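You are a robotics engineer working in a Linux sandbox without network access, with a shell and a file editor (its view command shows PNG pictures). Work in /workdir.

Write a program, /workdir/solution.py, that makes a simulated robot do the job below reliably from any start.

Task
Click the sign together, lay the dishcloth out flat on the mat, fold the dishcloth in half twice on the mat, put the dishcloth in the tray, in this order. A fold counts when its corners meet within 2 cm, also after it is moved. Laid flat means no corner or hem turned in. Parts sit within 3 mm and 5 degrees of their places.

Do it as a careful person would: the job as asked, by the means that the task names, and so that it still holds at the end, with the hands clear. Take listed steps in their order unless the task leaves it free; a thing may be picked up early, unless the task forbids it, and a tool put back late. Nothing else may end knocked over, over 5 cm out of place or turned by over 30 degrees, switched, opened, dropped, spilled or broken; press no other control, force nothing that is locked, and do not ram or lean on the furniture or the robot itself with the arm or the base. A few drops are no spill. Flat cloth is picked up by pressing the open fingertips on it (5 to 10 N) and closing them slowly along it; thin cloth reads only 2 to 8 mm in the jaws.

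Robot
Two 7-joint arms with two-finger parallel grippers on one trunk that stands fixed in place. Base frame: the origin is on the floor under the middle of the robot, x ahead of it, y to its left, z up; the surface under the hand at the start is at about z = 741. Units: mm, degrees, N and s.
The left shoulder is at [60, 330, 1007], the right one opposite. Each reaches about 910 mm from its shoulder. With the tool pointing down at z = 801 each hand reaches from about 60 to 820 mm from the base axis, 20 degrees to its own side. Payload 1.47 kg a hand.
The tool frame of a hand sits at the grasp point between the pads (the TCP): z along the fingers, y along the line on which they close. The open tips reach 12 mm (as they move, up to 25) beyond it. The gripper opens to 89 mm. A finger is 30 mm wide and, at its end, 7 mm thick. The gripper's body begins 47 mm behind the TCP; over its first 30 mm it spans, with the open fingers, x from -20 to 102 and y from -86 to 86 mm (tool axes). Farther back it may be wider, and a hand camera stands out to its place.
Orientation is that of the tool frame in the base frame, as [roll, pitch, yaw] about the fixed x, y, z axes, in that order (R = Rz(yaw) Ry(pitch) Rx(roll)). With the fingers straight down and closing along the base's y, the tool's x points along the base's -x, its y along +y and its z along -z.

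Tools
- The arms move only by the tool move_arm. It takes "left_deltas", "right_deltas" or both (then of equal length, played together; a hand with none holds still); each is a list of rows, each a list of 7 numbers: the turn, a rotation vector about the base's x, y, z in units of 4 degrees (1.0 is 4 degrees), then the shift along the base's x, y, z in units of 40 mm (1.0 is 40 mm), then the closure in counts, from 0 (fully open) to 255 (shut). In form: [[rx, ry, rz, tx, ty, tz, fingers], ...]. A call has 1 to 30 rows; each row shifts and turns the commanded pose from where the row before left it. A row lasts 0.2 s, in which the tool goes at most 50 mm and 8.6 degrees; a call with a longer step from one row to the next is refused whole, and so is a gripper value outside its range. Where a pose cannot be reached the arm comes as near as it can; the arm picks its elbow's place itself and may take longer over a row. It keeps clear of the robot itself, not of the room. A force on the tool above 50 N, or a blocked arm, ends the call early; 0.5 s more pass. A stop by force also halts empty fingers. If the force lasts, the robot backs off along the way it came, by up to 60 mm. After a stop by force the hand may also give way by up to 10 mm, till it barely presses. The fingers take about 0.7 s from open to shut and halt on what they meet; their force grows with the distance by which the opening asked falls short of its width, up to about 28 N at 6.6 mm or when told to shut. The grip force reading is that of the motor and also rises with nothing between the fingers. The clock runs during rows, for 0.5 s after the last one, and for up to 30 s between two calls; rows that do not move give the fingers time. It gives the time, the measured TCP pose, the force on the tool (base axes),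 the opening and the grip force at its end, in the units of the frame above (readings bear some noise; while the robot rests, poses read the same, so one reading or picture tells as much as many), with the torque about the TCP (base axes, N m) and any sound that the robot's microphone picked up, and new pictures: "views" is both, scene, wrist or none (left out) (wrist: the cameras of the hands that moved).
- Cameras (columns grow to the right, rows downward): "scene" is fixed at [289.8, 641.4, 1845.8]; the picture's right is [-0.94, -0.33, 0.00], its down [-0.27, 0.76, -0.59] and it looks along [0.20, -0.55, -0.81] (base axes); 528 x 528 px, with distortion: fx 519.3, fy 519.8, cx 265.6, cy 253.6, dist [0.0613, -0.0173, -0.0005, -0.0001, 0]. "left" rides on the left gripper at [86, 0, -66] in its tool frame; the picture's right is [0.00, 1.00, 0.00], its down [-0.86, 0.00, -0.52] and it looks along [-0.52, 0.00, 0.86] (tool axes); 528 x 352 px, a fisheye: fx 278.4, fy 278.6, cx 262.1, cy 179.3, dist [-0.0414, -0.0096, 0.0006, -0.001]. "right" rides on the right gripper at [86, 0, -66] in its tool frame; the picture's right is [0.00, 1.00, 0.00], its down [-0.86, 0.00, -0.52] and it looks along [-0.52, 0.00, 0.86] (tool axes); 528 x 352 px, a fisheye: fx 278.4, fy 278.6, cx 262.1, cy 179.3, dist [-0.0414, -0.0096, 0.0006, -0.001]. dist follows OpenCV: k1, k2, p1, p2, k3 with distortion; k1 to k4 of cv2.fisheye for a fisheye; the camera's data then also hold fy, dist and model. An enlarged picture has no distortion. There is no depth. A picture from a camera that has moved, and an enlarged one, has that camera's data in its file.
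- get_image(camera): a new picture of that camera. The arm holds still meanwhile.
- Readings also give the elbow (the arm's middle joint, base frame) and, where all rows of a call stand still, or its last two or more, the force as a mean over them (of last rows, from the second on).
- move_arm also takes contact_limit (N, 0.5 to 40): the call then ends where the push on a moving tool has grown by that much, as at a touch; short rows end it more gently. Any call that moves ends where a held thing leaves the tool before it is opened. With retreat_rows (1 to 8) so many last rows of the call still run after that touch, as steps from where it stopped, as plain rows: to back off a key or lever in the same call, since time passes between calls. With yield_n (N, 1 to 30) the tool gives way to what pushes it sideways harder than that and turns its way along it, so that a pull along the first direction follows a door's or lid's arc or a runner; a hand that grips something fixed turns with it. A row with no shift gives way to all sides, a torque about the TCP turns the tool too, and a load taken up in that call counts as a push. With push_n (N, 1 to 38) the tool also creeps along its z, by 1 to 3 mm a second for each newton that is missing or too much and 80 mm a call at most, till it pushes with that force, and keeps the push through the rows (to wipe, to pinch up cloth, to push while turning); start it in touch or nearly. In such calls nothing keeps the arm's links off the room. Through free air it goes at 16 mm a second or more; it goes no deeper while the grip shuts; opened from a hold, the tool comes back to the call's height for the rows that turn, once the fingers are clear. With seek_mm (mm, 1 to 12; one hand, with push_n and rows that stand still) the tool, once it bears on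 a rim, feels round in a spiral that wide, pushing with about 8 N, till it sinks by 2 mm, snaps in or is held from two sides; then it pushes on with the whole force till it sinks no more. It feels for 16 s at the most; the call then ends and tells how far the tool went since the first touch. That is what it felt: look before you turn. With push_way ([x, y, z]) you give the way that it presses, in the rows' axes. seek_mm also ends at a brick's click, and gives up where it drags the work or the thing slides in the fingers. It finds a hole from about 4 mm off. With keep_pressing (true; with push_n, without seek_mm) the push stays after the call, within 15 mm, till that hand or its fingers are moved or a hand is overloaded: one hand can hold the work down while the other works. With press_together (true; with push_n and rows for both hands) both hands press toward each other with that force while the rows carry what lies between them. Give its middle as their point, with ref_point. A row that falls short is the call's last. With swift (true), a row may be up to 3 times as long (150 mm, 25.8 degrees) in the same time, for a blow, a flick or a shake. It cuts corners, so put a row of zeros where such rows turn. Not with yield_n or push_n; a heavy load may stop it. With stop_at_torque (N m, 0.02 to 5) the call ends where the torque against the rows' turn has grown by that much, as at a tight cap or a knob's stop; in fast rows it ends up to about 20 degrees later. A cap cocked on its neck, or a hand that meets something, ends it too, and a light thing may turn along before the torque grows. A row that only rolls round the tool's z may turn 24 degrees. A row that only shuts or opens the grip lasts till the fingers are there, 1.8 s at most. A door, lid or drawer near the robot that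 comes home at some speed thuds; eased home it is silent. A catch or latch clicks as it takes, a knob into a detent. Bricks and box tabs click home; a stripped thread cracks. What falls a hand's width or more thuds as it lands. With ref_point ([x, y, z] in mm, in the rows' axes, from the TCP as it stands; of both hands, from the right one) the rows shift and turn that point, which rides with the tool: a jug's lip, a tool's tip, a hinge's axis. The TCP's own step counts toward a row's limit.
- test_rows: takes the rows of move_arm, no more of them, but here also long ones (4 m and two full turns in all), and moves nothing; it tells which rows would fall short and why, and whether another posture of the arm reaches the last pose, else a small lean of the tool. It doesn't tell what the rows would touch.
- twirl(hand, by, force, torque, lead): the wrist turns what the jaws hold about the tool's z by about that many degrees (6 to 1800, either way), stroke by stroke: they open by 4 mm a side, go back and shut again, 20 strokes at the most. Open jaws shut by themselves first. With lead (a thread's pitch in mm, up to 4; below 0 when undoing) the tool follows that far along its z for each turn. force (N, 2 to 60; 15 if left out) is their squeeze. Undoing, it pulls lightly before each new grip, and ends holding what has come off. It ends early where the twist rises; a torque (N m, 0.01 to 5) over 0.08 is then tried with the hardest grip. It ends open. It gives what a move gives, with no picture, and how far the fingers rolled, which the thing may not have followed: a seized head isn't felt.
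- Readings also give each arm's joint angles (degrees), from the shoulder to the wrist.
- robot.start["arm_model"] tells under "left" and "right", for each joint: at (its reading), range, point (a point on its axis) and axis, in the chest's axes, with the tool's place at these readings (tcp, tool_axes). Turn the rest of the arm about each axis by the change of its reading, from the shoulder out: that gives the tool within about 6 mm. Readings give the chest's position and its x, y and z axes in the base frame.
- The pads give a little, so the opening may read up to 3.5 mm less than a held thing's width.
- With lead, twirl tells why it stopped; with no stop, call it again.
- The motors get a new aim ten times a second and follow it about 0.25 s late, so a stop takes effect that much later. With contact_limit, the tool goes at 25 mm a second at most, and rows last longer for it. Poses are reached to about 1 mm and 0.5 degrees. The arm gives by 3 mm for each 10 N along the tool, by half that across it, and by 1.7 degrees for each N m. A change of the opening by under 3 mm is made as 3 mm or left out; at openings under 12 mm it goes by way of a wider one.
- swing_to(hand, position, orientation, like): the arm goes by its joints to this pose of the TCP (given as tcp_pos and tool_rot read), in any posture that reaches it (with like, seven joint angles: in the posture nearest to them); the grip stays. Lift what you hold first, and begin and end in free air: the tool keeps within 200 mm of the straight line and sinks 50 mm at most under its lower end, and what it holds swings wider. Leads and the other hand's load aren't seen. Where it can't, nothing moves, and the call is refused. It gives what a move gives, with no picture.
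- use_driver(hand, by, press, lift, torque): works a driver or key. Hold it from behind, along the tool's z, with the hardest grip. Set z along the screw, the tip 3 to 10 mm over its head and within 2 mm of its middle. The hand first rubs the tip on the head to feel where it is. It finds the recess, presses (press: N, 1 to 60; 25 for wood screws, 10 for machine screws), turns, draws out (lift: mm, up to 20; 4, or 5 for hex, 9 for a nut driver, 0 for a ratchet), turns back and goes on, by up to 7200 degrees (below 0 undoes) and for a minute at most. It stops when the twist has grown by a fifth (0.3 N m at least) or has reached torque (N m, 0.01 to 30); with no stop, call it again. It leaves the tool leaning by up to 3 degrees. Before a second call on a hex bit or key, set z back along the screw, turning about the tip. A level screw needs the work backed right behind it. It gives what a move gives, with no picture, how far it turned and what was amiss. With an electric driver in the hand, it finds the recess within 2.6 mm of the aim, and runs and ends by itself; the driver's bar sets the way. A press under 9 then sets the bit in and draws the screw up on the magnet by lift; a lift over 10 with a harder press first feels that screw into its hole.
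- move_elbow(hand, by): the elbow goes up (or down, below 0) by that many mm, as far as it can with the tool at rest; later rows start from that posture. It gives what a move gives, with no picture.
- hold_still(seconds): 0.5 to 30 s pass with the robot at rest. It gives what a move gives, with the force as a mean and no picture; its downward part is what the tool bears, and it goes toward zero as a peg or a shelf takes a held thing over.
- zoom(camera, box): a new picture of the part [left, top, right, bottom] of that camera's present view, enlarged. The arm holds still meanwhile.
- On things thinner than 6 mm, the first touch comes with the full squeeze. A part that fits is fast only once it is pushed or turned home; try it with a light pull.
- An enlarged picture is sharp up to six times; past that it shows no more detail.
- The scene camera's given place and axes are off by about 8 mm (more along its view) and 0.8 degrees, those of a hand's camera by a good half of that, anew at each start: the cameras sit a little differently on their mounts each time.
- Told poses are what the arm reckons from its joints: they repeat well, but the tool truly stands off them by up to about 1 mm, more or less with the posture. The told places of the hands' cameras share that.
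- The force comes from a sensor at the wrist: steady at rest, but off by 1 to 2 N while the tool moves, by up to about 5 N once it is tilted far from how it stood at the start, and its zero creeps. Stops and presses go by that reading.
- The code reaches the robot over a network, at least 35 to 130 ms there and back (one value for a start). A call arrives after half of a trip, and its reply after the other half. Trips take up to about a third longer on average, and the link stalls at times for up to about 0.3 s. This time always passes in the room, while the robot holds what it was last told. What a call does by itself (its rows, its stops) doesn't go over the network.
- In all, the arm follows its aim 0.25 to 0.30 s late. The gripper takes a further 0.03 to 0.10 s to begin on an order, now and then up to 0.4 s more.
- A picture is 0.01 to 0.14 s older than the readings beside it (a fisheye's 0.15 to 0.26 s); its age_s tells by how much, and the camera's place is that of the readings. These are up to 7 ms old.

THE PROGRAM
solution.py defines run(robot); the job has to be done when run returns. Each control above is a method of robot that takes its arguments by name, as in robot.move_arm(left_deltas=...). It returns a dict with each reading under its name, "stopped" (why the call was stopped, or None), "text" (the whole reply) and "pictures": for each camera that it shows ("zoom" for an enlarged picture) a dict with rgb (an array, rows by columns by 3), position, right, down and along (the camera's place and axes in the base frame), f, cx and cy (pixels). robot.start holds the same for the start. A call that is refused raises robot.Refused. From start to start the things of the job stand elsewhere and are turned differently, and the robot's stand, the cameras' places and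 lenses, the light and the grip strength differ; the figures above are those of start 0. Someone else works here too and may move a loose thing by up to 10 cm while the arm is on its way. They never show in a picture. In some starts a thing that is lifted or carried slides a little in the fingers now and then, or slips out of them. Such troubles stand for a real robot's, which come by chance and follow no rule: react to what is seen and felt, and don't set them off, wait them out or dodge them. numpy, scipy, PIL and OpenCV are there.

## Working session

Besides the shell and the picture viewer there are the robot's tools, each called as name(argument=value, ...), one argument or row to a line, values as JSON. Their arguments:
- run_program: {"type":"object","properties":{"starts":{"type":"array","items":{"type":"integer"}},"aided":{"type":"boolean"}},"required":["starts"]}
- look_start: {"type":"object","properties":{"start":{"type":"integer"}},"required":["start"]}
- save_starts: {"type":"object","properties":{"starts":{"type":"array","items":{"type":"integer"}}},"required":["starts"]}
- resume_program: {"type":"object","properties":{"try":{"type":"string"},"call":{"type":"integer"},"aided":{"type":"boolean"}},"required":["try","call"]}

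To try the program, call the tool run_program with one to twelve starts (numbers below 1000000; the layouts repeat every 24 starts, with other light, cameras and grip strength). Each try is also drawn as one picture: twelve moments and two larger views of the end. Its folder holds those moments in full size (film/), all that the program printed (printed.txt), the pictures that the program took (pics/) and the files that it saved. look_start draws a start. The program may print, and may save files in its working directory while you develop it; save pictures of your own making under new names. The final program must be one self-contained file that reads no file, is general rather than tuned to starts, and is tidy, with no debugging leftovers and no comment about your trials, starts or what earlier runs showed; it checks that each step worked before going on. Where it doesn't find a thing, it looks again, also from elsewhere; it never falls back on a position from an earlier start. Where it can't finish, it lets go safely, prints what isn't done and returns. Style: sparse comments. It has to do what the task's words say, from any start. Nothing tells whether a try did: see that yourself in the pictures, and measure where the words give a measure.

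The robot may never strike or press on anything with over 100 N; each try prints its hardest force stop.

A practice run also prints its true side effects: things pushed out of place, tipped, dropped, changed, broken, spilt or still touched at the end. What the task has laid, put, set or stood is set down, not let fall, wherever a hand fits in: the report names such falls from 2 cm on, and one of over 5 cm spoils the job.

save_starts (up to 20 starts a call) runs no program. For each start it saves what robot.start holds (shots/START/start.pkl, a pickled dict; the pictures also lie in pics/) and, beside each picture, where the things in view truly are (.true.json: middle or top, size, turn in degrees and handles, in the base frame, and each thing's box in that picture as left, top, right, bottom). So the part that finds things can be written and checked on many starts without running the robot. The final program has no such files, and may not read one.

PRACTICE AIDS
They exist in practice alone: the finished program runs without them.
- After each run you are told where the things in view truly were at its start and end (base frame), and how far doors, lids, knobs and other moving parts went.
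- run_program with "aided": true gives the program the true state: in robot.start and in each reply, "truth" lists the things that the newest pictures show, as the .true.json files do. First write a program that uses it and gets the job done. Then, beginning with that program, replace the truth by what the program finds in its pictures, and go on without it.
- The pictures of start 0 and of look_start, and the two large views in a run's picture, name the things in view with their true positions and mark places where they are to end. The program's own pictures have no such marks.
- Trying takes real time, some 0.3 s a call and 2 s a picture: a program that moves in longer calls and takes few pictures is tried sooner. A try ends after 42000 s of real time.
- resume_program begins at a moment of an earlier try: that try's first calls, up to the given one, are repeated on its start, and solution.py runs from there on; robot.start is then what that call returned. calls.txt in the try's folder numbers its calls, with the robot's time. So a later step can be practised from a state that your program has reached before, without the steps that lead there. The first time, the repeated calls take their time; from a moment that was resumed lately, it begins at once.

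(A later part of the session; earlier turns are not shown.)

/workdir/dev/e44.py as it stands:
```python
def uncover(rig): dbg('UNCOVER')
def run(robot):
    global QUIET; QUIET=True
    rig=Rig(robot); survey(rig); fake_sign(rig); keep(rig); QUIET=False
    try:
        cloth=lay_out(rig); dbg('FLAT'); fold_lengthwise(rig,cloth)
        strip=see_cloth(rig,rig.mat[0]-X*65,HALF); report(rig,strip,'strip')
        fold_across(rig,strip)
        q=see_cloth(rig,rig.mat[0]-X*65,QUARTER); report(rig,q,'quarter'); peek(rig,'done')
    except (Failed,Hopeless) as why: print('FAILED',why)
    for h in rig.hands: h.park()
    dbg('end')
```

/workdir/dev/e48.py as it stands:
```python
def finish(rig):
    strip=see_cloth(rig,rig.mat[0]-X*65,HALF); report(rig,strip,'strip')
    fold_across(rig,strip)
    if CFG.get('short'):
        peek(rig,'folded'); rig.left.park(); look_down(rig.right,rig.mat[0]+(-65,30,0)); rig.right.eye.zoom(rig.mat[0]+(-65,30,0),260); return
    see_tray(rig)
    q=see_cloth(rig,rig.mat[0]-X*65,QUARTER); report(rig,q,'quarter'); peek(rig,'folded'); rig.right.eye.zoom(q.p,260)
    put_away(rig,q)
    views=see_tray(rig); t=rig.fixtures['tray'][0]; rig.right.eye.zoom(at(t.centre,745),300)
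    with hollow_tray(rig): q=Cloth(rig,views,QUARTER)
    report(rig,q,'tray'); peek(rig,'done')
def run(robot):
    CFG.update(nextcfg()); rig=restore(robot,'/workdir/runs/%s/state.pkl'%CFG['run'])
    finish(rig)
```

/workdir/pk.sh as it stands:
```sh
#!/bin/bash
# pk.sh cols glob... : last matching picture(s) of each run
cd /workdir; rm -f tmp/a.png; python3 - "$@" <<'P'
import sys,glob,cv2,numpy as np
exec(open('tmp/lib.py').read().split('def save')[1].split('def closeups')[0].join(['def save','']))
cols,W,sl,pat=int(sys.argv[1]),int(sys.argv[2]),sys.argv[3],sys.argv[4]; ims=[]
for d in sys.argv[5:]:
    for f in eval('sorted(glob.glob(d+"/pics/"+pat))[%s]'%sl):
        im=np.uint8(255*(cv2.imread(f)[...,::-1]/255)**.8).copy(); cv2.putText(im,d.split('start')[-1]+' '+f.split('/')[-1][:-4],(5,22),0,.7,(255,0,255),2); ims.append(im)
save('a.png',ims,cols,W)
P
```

```bash
cd /workdir && rm -f tmp/a.png; ./pk.sh 3 1300 "-1:" "*_zoom.png" $(ls -d runs/* | tail -3)
```

```text
(no output)
```

View /workdir/tmp/a.png

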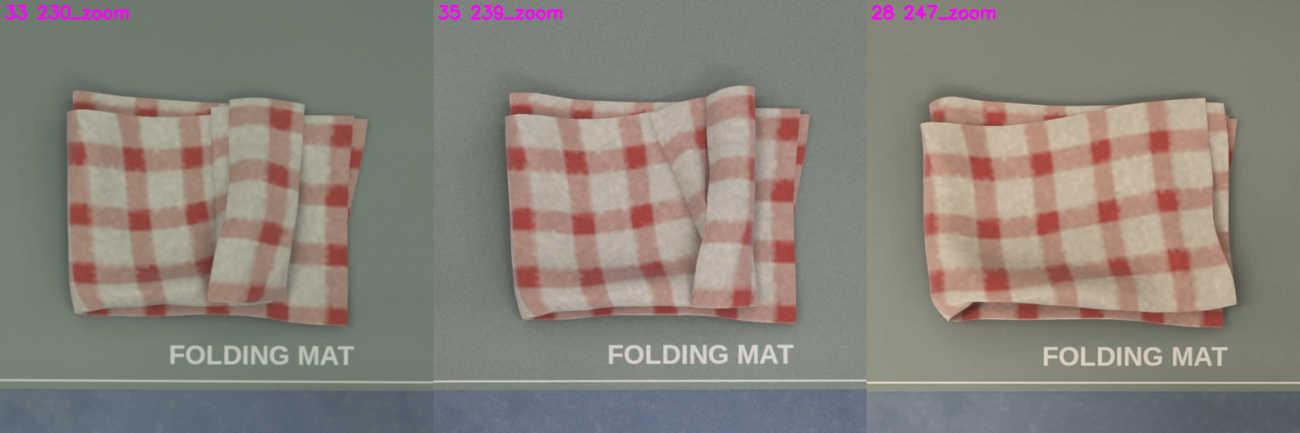

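```bash
cd /workdir; wc -l src/*.py dev/e48.py dev/e44.py; cat src/a_core.py
```

```text
  396 src/a_core.py
   81 src/b_view.py
  124 src/c_fit.py
  221 src/d_parts.py
   97 src/dbg.py
  290 src/e_chart.py
   71 src/f_plan.py
  292 src/g_sign.py
  217 src/h_cloth.py
  126 src/i_fold.py
   14 dev/e48.py
   12 dev/e44.py
 1941 total
"""Click the price sign together, then lay out, fold twice and put away the dishcloth."""
import collections
import contextlib
import functools
import itertools

import cv2
import numpy as np
from scipy.optimize import least_squares
from scipy.spatial.transform import Rotation

X, Y, Z = np.eye(3)
TABLE = 740.0
MAT = 741.0


class Failed(Exception):
    """A step did not work."""


class Hopeless(Exception):
    """Trying again will not help."""


# ---------------------------------------------------------------- geometry

def unit(v):
    v = np.asarray(v, float)
    return v / np.linalg.norm(v, axis=-1, keepdims=True)


def norm(v):
    return np.linalg.norm(v, axis=-1)


def sin(deg):
    return np.sin(np.radians(deg))


def cos(deg):
    return np.cos(np.radians(deg))


def wrap(deg, period=360):
    return (deg + period / 2) % period - period / 2


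def heading(deg):
    return np.array([cos(deg), sin(deg), 0.0])


def bearing(v):
    return np.degrees(np.arctan2(v[1], v[0]))


def at(p, z):
    return np.array([p[0], p[1], z], float)


def turn(axis, deg):
    return Rotation.from_rotvec(unit(axis) * np.radians(deg)).as_matrix()


def turn_between(R0, R1):
    return Rotation.from_matrix(R1 @ R0.T).as_rotvec(degrees=True)


def tool(azimuth, tilt=0.0, roll=0.0):
    """Fingers down, camera side toward the azimuth; a positive tilt points them to that side."""
    return turn(Z, azimuth) @ turn(Y, -tilt) @ turn(X, roll) @ np.diag([1.0, -1.0, -1.0])


def tip(width):
    """How far the fingertips reach beyond the TCP at this opening."""
    return 12 + 13 * np.sqrt(max(0.0, 1 - (width / 89) ** 2))


def ramp(n):
    return np.arange(1, n + 1) / n


def polyline(points, step):
    points = np.array(points, float)
    s = np.r_[0, np.cumsum(norm(np.diff(points, axis=0)))]
    marks = ramp(int(np.ceil(s[-1] / step))) * s[-1]
    return np.stack([np.interp(marks, s, column) for column in points.T], 1)


class Box:
    def __init__(self, centre, R, size):
        self.centre, self.R, self.half = np.array(centre, float), R, np.array(size, float) / 2

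    def lattice(self):
        return block(*np.outer(self.half, np.linspace(-1, 1, 7))) @ self.R.T + self.centre

    def distance(self, points):
        d = np.abs((points - self.centre) @ self.R) - self.half
        return norm(np.maximum(d, 0)) + np.minimum(d.max(-1), 0)

    def hides(self, origin, points, margin):
        start, ways = (origin - self.centre) @ self.R, (points - origin) @ self.R + 1e-9
        a, b = (-self.half - margin - start) / ways, (self.half + margin - start) / ways
        enter, leave = np.minimum(a, b).max(-1), np.maximum(a, b).min(-1)
        return (enter < leave) & (enter < 1) & (enter > 0)


def boxed(pieces, p, R):
    return [Box(p + R @ (piece.min(0) + piece.max(0)) / 2, R, np.ptp(piece, axis=0)) for piece in pieces]


def balls_in(low, high, radius):
    """Spheres (x, y, z, r) that line the inside of a box."""
    low, high = np.array(low) + radius, np.array(high) - radius
    axes = [np.linspace(a, b, 1 + int(np.ceil(abs(b - a) / (1.6 * radius) - 1e-6))) for a, b in zip(low, high)]
    return np.array([(*p, radius) for p in itertools.product(*axes)])


@functools.lru_cache(None)
def hand_shape(width):
    w, t = width / 2, tip(width)
    linkage = [(x, w + y, t - z, 10) for x in (-4, 4) for y, z in ((10, 46), (22, 55), (34, 64), (42 - w / 5, 68 + w / 4))]
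    finger = np.vstack([balls_in((-15, w, t - 14), (15, w + 7, t), 3.5),
                        balls_in((-15, w, t - 44), (15, w + 14, t - 13), 7), linkage])
    body = np.vstack([balls_in((-24, -51, -75), (24, 51, -46), 12),
                      balls_in((-36, -52, -175), (36, 52, -70), 26),
                      balls_in((-54, -18, -122), (-30, 18, -80), 12),
                      balls_in((76, -20, -102), (110, 20, -60), 14),
                      [(45, 0, -115, 12), (65, 0, -103, 12), (0, 0, -200, 44), (0, 0, -245, 48)]])
    return np.vstack([finger, finger * [1, -1, 1, 1], body])


# ---------------------------------------------------------------- kinematics

class Chain:
    """Batched kinematics of one arm, from the model that the robot tells."""

    def __init__(self, start, side):
        model = start["arm_model"][side]
        origin, axes = np.array(start["chest position"]), np.array(start["chest axes"])
        self.zero, self.limits = np.array(model["at"]), np.array(model["range"])
        self.points = np.array(model["point"]) @ axes + origin
        self.axes = unit(np.array(model["axis"]) @ axes)
        self.tcp = np.array(model["tcp"]) @ axes + origin
        self.frame = Rotation.from_matrix((np.array(model["tool_axes"]) @ axes).T).as_matrix()
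        self.skew = np.array([np.cross(np.eye(3), a) for a in self.axes])
        self.shoulder = self.points[0]

    def forward(self, q):
        d = np.radians(q - self.zero)[..., None, None]
        turns = np.eye(3) + np.sin(d) * self.skew + (1 - np.cos(d)) * (self.skew @ self.skew)
        R, t = np.tile(np.eye(3), (len(q), 1, 1)), np.zeros((len(q), 3))
        points, axes = np.empty((2, len(q), 7, 3))
        for i in range(7):
            points[:, i], axes[:, i] = R @ self.points[i] + t, R @ self.axes[i]
            R = R @ turns[:, i]
            t = points[:, i] - R @ self.points[i]
        return R @ self.tcp + t, R @ self.frame, points, axes

    def linearise(self, q, p, R):
        p0, R0, points, axes = self.forward(q)
        error = np.c_[p - p0, 200 * Rotation.from_matrix(R @ R0.swapaxes(1, 2)).as_rotvec()]
        return error, np.concatenate([np.cross(axes, p0[:, None] - points), 200 * axes], 2)

    def solve(self, p, R, q, relax=30):
        """Joint angles and a strain figure (above 10: out of reach) for each pose, starting from q."""
        weight = np.array([0, 0, 60, 0, 20, 0, 3.0])
        for i in range(relax + 12):
            error, Jt = self.linearise(q, p, R)
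            error *= np.minimum(1, 120 / (norm(error) + 1e-9))[:, None]
            pull = weight * (i < relax)
            step = np.linalg.solve(Jt @ Jt.swapaxes(1, 2) + np.diag(pull + 40),
                                   Jt @ error[..., None] - (pull * np.radians(q))[..., None])[..., 0]
            q = np.clip(q + np.clip(np.degrees(step), -20, 20), self.limits[:, 0] + 3, self.limits[:, 1] - 3)
        error, Jt = self.linearise(q, p, R)
        margin = np.minimum(q - self.limits[:, 0], self.limits[:, 1] - q)
        agility = np.linalg.svd(Jt, compute_uv=False)[:, -1]
        strain = ((q[:, 2] / 50) ** 2 + (q[:, 4] / 70) ** 2 + (q[:, 6] / 170) ** 2
                  + (np.maximum(0, 25 - margin) ** 2).sum(1) / 80
                  + (np.maximum(0, 50 - q[:, 3]) / 9) ** 2 + (np.maximum(0, 50 - agility) / 18) ** 2)
        return q, strain + np.where(norm(error) > 1, 100 + norm(error), 0)

    def postures(self, p, R):
        """The most relaxed posture, elbow up, for each pose."""
        p, R = np.reshape(p, (-1, 3)), np.reshape(R, (-1, 3, 3))
        out = p - 240 * R[:, :, 2] - self.shoulder
        base = np.degrees(np.arctan2(out[:, 1], out[:, 0])) * self.axes[0, 2].round()
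        seeds = np.array([(0, 10, 0, 105, q5, q6, q7) for q5, q6 in ((0, 60), (0, -40), (50, 40), (-50, 40))
                          for q7 in (-110, 0, 110)], float)
        q = np.tile(seeds, (len(p), 1))
        q[:, 0] = np.repeat(base, len(seeds))
        q, strain = self.solve(np.repeat(p, len(seeds), 0), np.repeat(R, len(seeds), 0), q)
        best = strain.reshape(len(p), -1).argmin(1) + np.arange(len(p)) * len(seeds)
        return q[best], strain[best]

    def links(self, q):
        """Spheres along the upper arm and the cranked forearm."""
        points, axes = self.forward(q)[2:]
        shoulder, elbow, wrist = points[:, 1], points[:, 3], points[:, 4]
        crank = wrist - axes[:, 4] * ((wrist - elbow) * axes[:, 4]).sum(1, keepdims=True) * 0.7
        balls = [np.c_[a + (b - a) * t, np.full(len(q), radius)] for a, b, radius, count
                 in ((shoulder, elbow, 66.0, 4), (elbow, crank, 58.0, 2), (crank, wrist, 52.0, 4)) for t in ramp(count)]
        return np.stack(balls, 1)


# ---------------------------------------------------------------- motion

class Rig:
    """The robot with its latest readings and what is known to stand around it."""

    def __init__(self, robot):
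        self.robot, self.reading, self.settled = robot, robot.start, False
        self.fixtures, self.parts = {"unseen": [Box((950, 0, TABLE + 130), np.eye(3), (460, 1400, 260))]}, []
        self.mat, self.low, self.high, self.doubted, self.dropped = None, None, None, [], False
        self.left, self.right = self.hands = Hand(self, "left"), Hand(self, "right")

    def call(self, control, **arguments):
        try:
            reply = getattr(self.robot, control)(**arguments)
        except self.robot.Refused as why:
            raise Failed(f"{control} was refused: {why}") from None
        if "left_tcp_pos" in reply:
            self.reading, self.settled = reply, control == "hold_still"
        return reply

    def all(self, kind):
        return [part for part in self.parts if type(part) is kind]

    def settle(self):
        """Pictures lag behind the readings, so they only count once the arms have come to rest."""
        if not self.settled:
            self.call("hold_still", seconds=0.8)

    def play(self, tracks, **options):
        """Runs (position, orientation, opening) rows for each hand; None keeps a value. Returns why it stopped."""
        for first in range(0, len(next(iter(tracks.values()))), 30):
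            before = {hand: (hand.aim_p, hand.aim_R) for hand in tracks}
            rows = {hand.side + "_deltas": [hand.row(*pose) for pose in track[first:first + 30]]
                    for hand, track in tracks.items()}
            try:
                stopped = self.call("move_arm", views="none", **rows, **options)["stopped"]
            except Failed:
                for hand, aim in before.items():
                    hand.aim_p, hand.aim_R = aim
                raise
            for hand in tracks:
                if stopped or "push_n" in options:
                    hand.aim_p = hand.p
                if stopped and norm(turn_between(hand.R, hand.aim_R)) > 1.5:
                    hand.aim_R = hand.R
            if stopped:
                return stopped
        return None

    def clearance(self, balls, ignore=(), floor=True):
        """Least gap between each set of spheres and the room."""
        gap = balls[..., 2] - TABLE if floor else np.full(balls.shape[:-1], 999.0)
        loose = [part.boxes() for part in self.parts if part not in ignore and not part.holder]
        for box in itertools.chain(*self.fixtures.values(), *loose):
            gap = np.minimum(gap, box.distance(balls[..., :3]))
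        return (gap - balls[..., 3]).min(-1)


class Hand:
    def __init__(self, rig, side):
        self.rig, self.side = rig, side
        self.sign = 1 if side == "left" else -1
        self.chain = Chain(rig.robot.start, side)
        self.aim_p, self.aim_R = self.p, self.R
        self.opening = 0.0 if self.read("finger_force") > 10 else float(self.width)
        self.held, self.squeezed = None, 0.0
        self.eye = Eye(self)

    def read(self, name):
        return np.array(self.rig.reading[f"{self.side}_{name}"], float)

    p = property(lambda self: self.read("tcp_pos"))
    R = property(lambda self: Rotation.from_euler("xyz", self.read("tool_rot"), degrees=True).as_matrix())
    q = property(lambda self: self.read("joint angles"))
    width = property(lambda self: self.read("gripper_width"))
    force = property(lambda self: self.read("ft_force"))
    torque = property(lambda self: self.read("wrist_torque"))
    other = property(lambda self: self.rig.right if self.sign > 0 else self.rig.left)

    def outward(self, p):
        return bearing(p - self.chain.shoulder)

    def row(self, p, R, opening):
        p = self.aim_p if p is None else np.array(p, float)
        R = self.aim_R if R is None else R
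        self.opening = self.opening if opening is None else float(opening)
        row = [*turn_between(self.aim_R, R) / 4, *(p - self.aim_p) / 40, np.clip(255 * (1 - self.opening / 89), 0, 255)]
        self.aim_p, self.aim_R = p, R
        return [float(v) for v in row]

    def play(self, track, **options):
        return self.rig.play({self: track}, **options)

    def line(self, p=None, R=None, opening=None, step=25.0, rows=None):
        p = self.aim_p if p is None else np.array(p, float)
        spin = np.zeros(3) if R is None else turn_between(self.aim_R, R)
        rows = rows or int(max(1, np.ceil(norm(p - self.aim_p) / step), np.ceil(norm(spin) / 6)))
        return [(self.aim_p + (p - self.aim_p) * t,
                 Rotation.from_rotvec(spin * t, degrees=True).as_matrix() @ self.aim_R, opening) for t in ramp(rows)]

    def move(self, p=None, R=None, opening=None, step=25.0, rest=0):
        """A straight move through free air, which has to arrive."""
        p, R = self.aim_p if p is None else p, self.aim_R if R is None else R
        for _ in range(2):
            stopped = self.play(self.line(p, R, opening, step) + [(None, None, None)] * rest)
            if stopped:
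                break
            if norm(self.p - p) < 3 and norm(turn_between(self.R, R)) < 2:
                return
            self.aim_p, self.aim_R = self.p, self.R
        raise Failed(f"the {self.side} hand did not arrive: {stopped or 'out of reach'}")

    def grip(self, opening):
        if opening != self.opening:
            self.play([(None, None, opening)] + [(None, None, None)] * (2 if opening == 0 else 0))

    def shape(self, p, R, opening):
        balls = np.vstack([hand_shape(round(float(opening))), *([self.held.balls()] if self.held else [])])
        centres = np.einsum("nij,kj->nki", np.reshape(R, (-1, 3, 3)), balls[:, :3]) + np.reshape(p, (-1, 1, 3))
        return np.concatenate([centres, np.broadcast_to(balls[:, 3:], (*centres.shape[:2], 1))], 2)

    def body(self, q, opening):
        p, R = self.chain.forward(q)[:2]
        return np.concatenate([self.shape(p, R, opening), self.chain.links(q)], 1)

    def room(self, q, opening, ignore=(), alone=False):
        """Least gap to the room and, unless that is going to make way, to the other arm in each posture."""
        mine = self.body(q, opening)
        if alone:
            return self.rig.clearance(mine, ignore)
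        theirs = self.other.body(self.other.q[None], self.other.width)[0]
        large, theirs = mine[:, mine[0, :, 3] > 10], theirs[theirs[:, 3] > 10]
        apart = norm(large[:, :, None, :3] - theirs[:, :3]) - large[:, :, None, 3] - theirs[:, 3]
        return np.minimum(self.rig.clearance(mine, ignore), apart.min((1, 2)) - 30)

    def route(self, goal):
        """Postures from here to the goal that keep clear, raising the arm where needed."""
        start, best = self.q, None
        ends = self.room(np.array([start, goal]), self.width).min()
        for lift, fold in ((0, 0), (12, 0), (20, 15), (32, 20), (45, 35)):
            up = np.array([0, -lift, 0, fold, 0, 0, 0.0])
            via = [start, goal] if lift == 0 else [start, *np.clip([start + up, goal + up], *(self.chain.limits + [6, -6]).T), goal]
            gap = self.room(polyline(via, 4), self.width).min()
            if best is None or gap > best[0]:
                best = gap, via
            if gap > min(30, ends - 2):
                break
        if best[0] < min(6, ends - 2):
            raise Failed(f"no clear way for the {self.side} arm")
        return best[1]

    def swing(self, q):
        """Goes to a posture along the joints' straight line, in parts that the robot takes as given."""
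        start = self.q
        p = self.chain.forward(start + (q - start) * np.linspace(0, 1, 13)[:, None])[0]
        bulge = norm(p - np.linspace(p[0], p[-1], 13)).max()
        if bulge > 120 or p[:, 2].min() < min(p[0, 2], p[-1, 2]) - 30:
            self.swing((start + q) / 2)
            return self.swing(q)
        p, R = (v[0] for v in self.chain.forward(q[None])[:2])
        try:
            stopped = self.rig.call("swing_to", hand=self.side, position=p.tolist(), like=q.tolist(),
                                    orientation=Rotation.from_matrix(R).as_euler("xyz", degrees=True).tolist())["stopped"]
        except Failed:
            if np.abs(q - start).max() < 25:
                raise
            self.swing((start + q) / 2)
            return self.swing(q)
        self.aim_p, self.aim_R = (self.p, self.R) if stopped else (p, R)
        if stopped:
            raise Failed(f"the {self.side} arm was stopped: {stopped}")

    def go(self, p, R, q=None):
        if q is None:
            (q,), (strain,) = self.chain.postures(p, R)
            if strain > 100:
                raise Failed(f"the {self.side} arm cannot reach {np.round(p)}")
        if np.abs(q - self.q).max() < 12 and self.room(polyline([self.q, q + 1e-3], 3), self.width).min() > 10:
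            return self.move(p, R)
        for posture in self.route(q)[1:]:
            self.swing(posture)

    def home_in(self, p, R):
        """Corrects for the play in the joints."""
        self.move(p, R, step=10, rest=2)
        if norm(self.p - p) > 0.4:
            self.move(self.aim_p + p - self.p, rest=2)

    def park(self):
        p = np.array([330, self.sign * 600, 1010.0])
        if norm(self.p - p) > 20:
            self.go(p, tool(self.outward(p)))
```

```bash
cd /workdir; cat src/h_cloth.py
```

```text
# ---------------------------------------------------------------- seeing the cloth

OPEN, HALF, QUARTER = (400, 282), (400, 141), (200, 141)
CORNERS = np.array([(-1, -1), (1, -1), (1, 1), (-1, 1)])


class Cloth:
    """The cloth's outline as a rectangle of the given size; x runs along it, to the left or away from the robot."""

    def __init__(self, rig, views, size, leftmost=np.inf):
        if not views:
            raise Failed("no camera can be brought over the cloth")
        chart = Chart(views, rig.low - 12, np.minimum(rig.high, (np.inf, leftmost)))
        mask_known(rig, chart)
        fabric, ground = chart.layer("cloth", MAT + 1), sum(chart.layer(shade, MAT + 1) for shade in ("mat", "table", "tray"))
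        ground = np.minimum(ground, 1)
        mask = largest(grown(grown(grown(fabric > 0.5, 3), -8), 5))
        self.size, self.area = np.array(size, float), mask.sum() * CELL ** 2
        self.match, self.p, self.yaw = chart.slab(np.float32(mask) - ground, size, range(-44, 136, 4))
        fall = np.dstack(np.gradient(cv2.GaussianBlur(np.float32(mask), (0, 0), 1.5)))
        rim = mask & ~grown(mask, -CELL) & grown(ground > 0.5, 8)
        self.rim = (chart.grid[rim] - unit(fall[rim] + 1e-9) * CELL / 2 - self.p[:2]) @ self.R[:2, :2]
        self.corners = np.array([self.point(self.corner(signs)) for signs in CORNERS])

    R = property(lambda self: turn(Z, self.yaw))

    @property
    def warp(self):
        """How far the worst corner lies from that of a true rectangle."""
        ideal, seen = (CORNERS * self.size / 2) @ (1, 1j), (self.corners - self.corners.mean(0)) @ (1, 1j, 0)
        return np.abs(seen - ideal * np.exp(1j * np.angle(np.vdot(ideal, seen)))).max()

    def point(self, local):
        return at(self.p + self.R[:, :2] @ local, MAT)

    def edge(self, axis, sign, place, reach=40):
        """Where the outline crosses this axis on this side, at a place along the other axis."""
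        across, along = self.rim[:, axis], self.rim[:, 1 - axis]
        near = ((np.abs(across - sign * self.size[axis] / 2) < 25) & (np.abs(along - place) < reach)
                & (np.abs(along) < self.size[1 - axis] / 2 - 14))
        if near.sum() < 8:
            return sign * self.size[axis] / 2
        return least_squares(lambda v: v[0] + v[1] * (along[near] - place) - across[near],
                             (np.median(across[near]), 0), loss="soft_l1").x[0]

    def corner(self, signs):
        return np.array([self.edge(axis, signs[axis], signs[1 - axis] * self.size[1 - axis] / 2, 90) for axis in (0, 1)])


def look_down(hand, place):
    """A list with a wide picture of this place from above; it is empty if the hand cannot get there."""
    spots = hand.eye.vantages(place, (0, hand.outward(place)), (31, 40, 50), (400,), 12)
    hand.grip(89)
    for spot in sorted(spots, key=lambda spot: spot[3] + 10 * spot[1][2, 2] + 4 * abs(spot[1][1, 0]))[:2]:
        with contextlib.suppress(Failed):
            hand.go(*spot[:3])
            return [hand.eye.wide()]
    return []


def see_cloth(rig, centre, size):
    """Measures the cloth in a picture by each hand."""
    views = []
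    for hand in rig.hands:
        hand.other.park()
        views += look_down(hand, centre + Y * hand.sign * size[0] / 5)
    return Cloth(rig, views, size)


# ---------------------------------------------------------------- laying the cloth out

Stance = collections.namedtuple("Stance", "cost hand track posture bodies")


def stances(hand, tracks, opening, drawbacks=0):
    """Those tracks of poses that the arm can follow, the easiest first."""
    marks = np.linspace(0, len(tracks[0]) - 1, 7).astype(int)
    p, R = (np.array([[track[i][k] for track in tracks] for i in marks]) for k in (0, 1))
    first, worst = hand.chain.postures(p[0] + Z * 60, R[0])
    q, bodies = first, []
    for pose in zip(p, R):
        q, strain = hand.chain.solve(*pose, q, relax=6)
        worst = np.maximum(worst, strain)
        bodies.append(hand.body(q, opening))
    bodies = np.stack(bodies, 1)
    gap = hand.rig.clearance(bodies, floor=False).min(1)
    cost = worst + np.maximum(0, 25 - gap) / 3 + drawbacks
    return [Stance(cost[i], hand, tracks[i], first[i], bodies[i]) for i in cost.argsort() if worst[i] < 15 and gap[i] > 4]


def easiest(choices):
    if not choices:
        raise Failed("the hand cannot reach the cloth")
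    return choices[0]


def best_pair(lefts, rights):
    """The easiest two stances in which the arms keep apart."""
    for pair in sorted(itertools.product(lefts, rights), key=lambda pair: pair[0].cost + pair[1].cost)[:150]:
        a, b = (stance.bodies[:, stance.bodies[0, :, 3] > 10] for stance in pair)
        if (norm(a[:, :, None, :3] - b[:, None, :, :3]) - a[:, :, None, 3] - b[:, None, :, 3]).min() > 45:
            return pair
    raise Failed("the hands cannot reach the cloth")


def together(hands, tracks, **options):
    stopped = hands[0].rig.play(dict(zip(hands, tracks)), **options)
    if stopped:
        raise Failed(stopped)


def approach(chosen, opening):
    """Brings the hands to just above the beginnings of their tracks."""
    hands = [stance.hand for stance in chosen]
    order = sorted(chosen, key=lambda stance: stance.hand.sign * stance.track[0][0][1])
    order[0].hand.other.park()
    for stance in order:
        stance.hand.grip(opening)
        stance.hand.go(stance.track[0][0] + Z * 60, stance.track[0][1], stance.posture)
    together(hands, [[(stance.track[0][0] + Z * z, None, None) for z in (40, 22, 10, 5, 5)] for stance in chosen])
    return hands


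def rise(hands):
    together(hands, [[(hand.aim_p + Z * z, None, None) for z in (8, 20, 40, 65, 90)] for hand in hands])


def pressings(hand, way, places):
    """Stances for pressing on one of these places of the cloth (along, across, drawback) as it goes its way."""
    tracks, drawbacks = [], []
    for (along, across, drawback), spin, tilt in itertools.product(places, range(0, 360, 45), (0, 22)):
        tips = [at(pose, MAT) + turn(Z, pose[2]) @ (along, across, 0) for pose in way]
        tools = [tool(pose[2] + spin, tilt) for pose in way]
        if min(p[0] for p in tips) > hand.rig.low[0] + 36:
            tracks.append([(p - R[:, 2] * tip(45) + Z * 15 * sin(tilt), R) for p, R in zip(tips, tools)])
            drawbacks.append(drawback + tilt / 3)
    return stances(hand, tracks, 45, np.array(drawbacks)) if tracks else []


def slide(chosen):
    """Draws the cloth along under the fingertips."""
    hands = approach(chosen, 45)
    press = dict(push_n=6, push_way=[0, 0, -1])
    together(hands, [[(None, None, None)] * 5 for _ in hands], **press)
    together(hands, [[(at(p, stance.hand.aim_p[2]), R, None) for p, R in stance.track] for stance in chosen], **press)
    rise(hands)


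def uncover(rig):
    """Draws the cloth back from the parts, as far as it can hang over the table's edge without sliding off."""
    cloth = see_cloth(rig, rig.mat[0] + Y * 350, OPEN)
    report(rig, cloth, 'cover')
    far = (cloth.corners[1] + cloth.corners[2]) / 2
    pull = min(85, far[0] - rig.low[0] - 250)
    if pull > 20 and abs(cloth.yaw) < 40:
        way = np.linspace(at(cloth.p, cloth.yaw), at(cloth.p - X * pull, cloth.yaw), 8)
        choices = []
        for hand in rig.hands:
            sides = hand.sign * np.array([105, 75, 45])
            alongs = (rig.low[0] + 42 + pull - cloth.p[0] + sides * sin(cloth.yaw)) / cos(cloth.yaw)
            choices.append(pressings(hand, way, list(zip(alongs, sides, (0, 2, 5)))))
        slide(best_pair(*choices))


def way_round(cloth, centre, yaw):
    """Poses (x, y, yaw) that swing the cloth round its far corner, which first draws back from what stands behind."""
    corner = np.array([200, -141, 0])
    start, end = cloth.p + cloth.R @ corner, centre + turn(Z, yaw) @ corner
    way = []
    for t in np.linspace(0, 1, 2 + int((7 * abs(yaw - cloth.yaw) + norm(end - start)) / 18)):
        shares = (min(1, 2.5 * t), t * t, 0) if start[0] > end[0] else (min(1, 2.5 * t), t, 0)
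        now = cloth.yaw + (yaw - cloth.yaw) * t
        way.append(at(start + (end - start) * shares - turn(Z, now) @ corner, now))
    return way


def swing_round(rig, cloth, centre, yaw):
    way = way_round(cloth, centre, yaw)
    pair = best_pair(pressings(rig.left, way, [(160, -105, 0), (125, -105, 3)]),
                     pressings(rig.right, way, [(along, -105, along / 15 + 11) for along in range(-155, 30, 20)]))
    dbg('slide', [(float(s.cost.round(1)), fmt((s.track[0][0] - cloth.p) @ cloth.R)) for s in pair])
    slide(pair)


def square_up(rig, cloth, centre, yaw):
    """Draws the two corners of one long edge to their places, which pulls the rest straight."""
    R = turn(Z, yaw)
    misses = CORNERS * OPEN / 2 - ((cloth.corners - centre) @ R)[:, :2]
    pair = max(((1, 0), (2, 3)), key=lambda pair: sum(norm(misses[i]) + misses[i, 1] * CORNERS[i, 1] for i in pair))
    choices = []
    for hand, i in zip(rig.hands, pair):
        begin = cloth.corners[i] - R[:, :2] @ (CORNERS[i] * 36)
        end = begin + R[:, :2] @ (misses[i] + CORNERS[i] * (2, 0))
        choices.append(pressings(hand, np.linspace(at(begin, yaw), at(end, yaw), 8), [(0, 0, 0)]))
    dbg('square', pair, fmt(misses))
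    slide(best_pair(*choices))


def lay_out(rig):
    centre, yaw = rig.mat
    place = centre + Y * 350
    hem = centre + np.linspace((-141, -200, 10), (141, -200, 10), 9)
    goal = centre + Y * np.clip(35 - rig.fixtures["tray"][0].distance(hem).min(), 0, 14)
    for _ in range(6):
        cloth = see_cloth(rig, place, OPEN)
        report(rig, cloth, 'open')
        on_mat = (np.abs((cloth.corners - centre) @ turn(Z, yaw))[:, :2] < (160, 226)).all()
        if on_mat and cloth.warp < 7:
            return cloth
        if norm(cloth.p - goal) > 45 or abs(cloth.yaw - yaw - 90) > 12:
            swing_round(rig, cloth, goal, yaw + 90)
        else:
            square_up(rig, cloth, goal, yaw + 90)
        place = centre
    raise Hopeless("the cloth could not be laid out on the mat")
```

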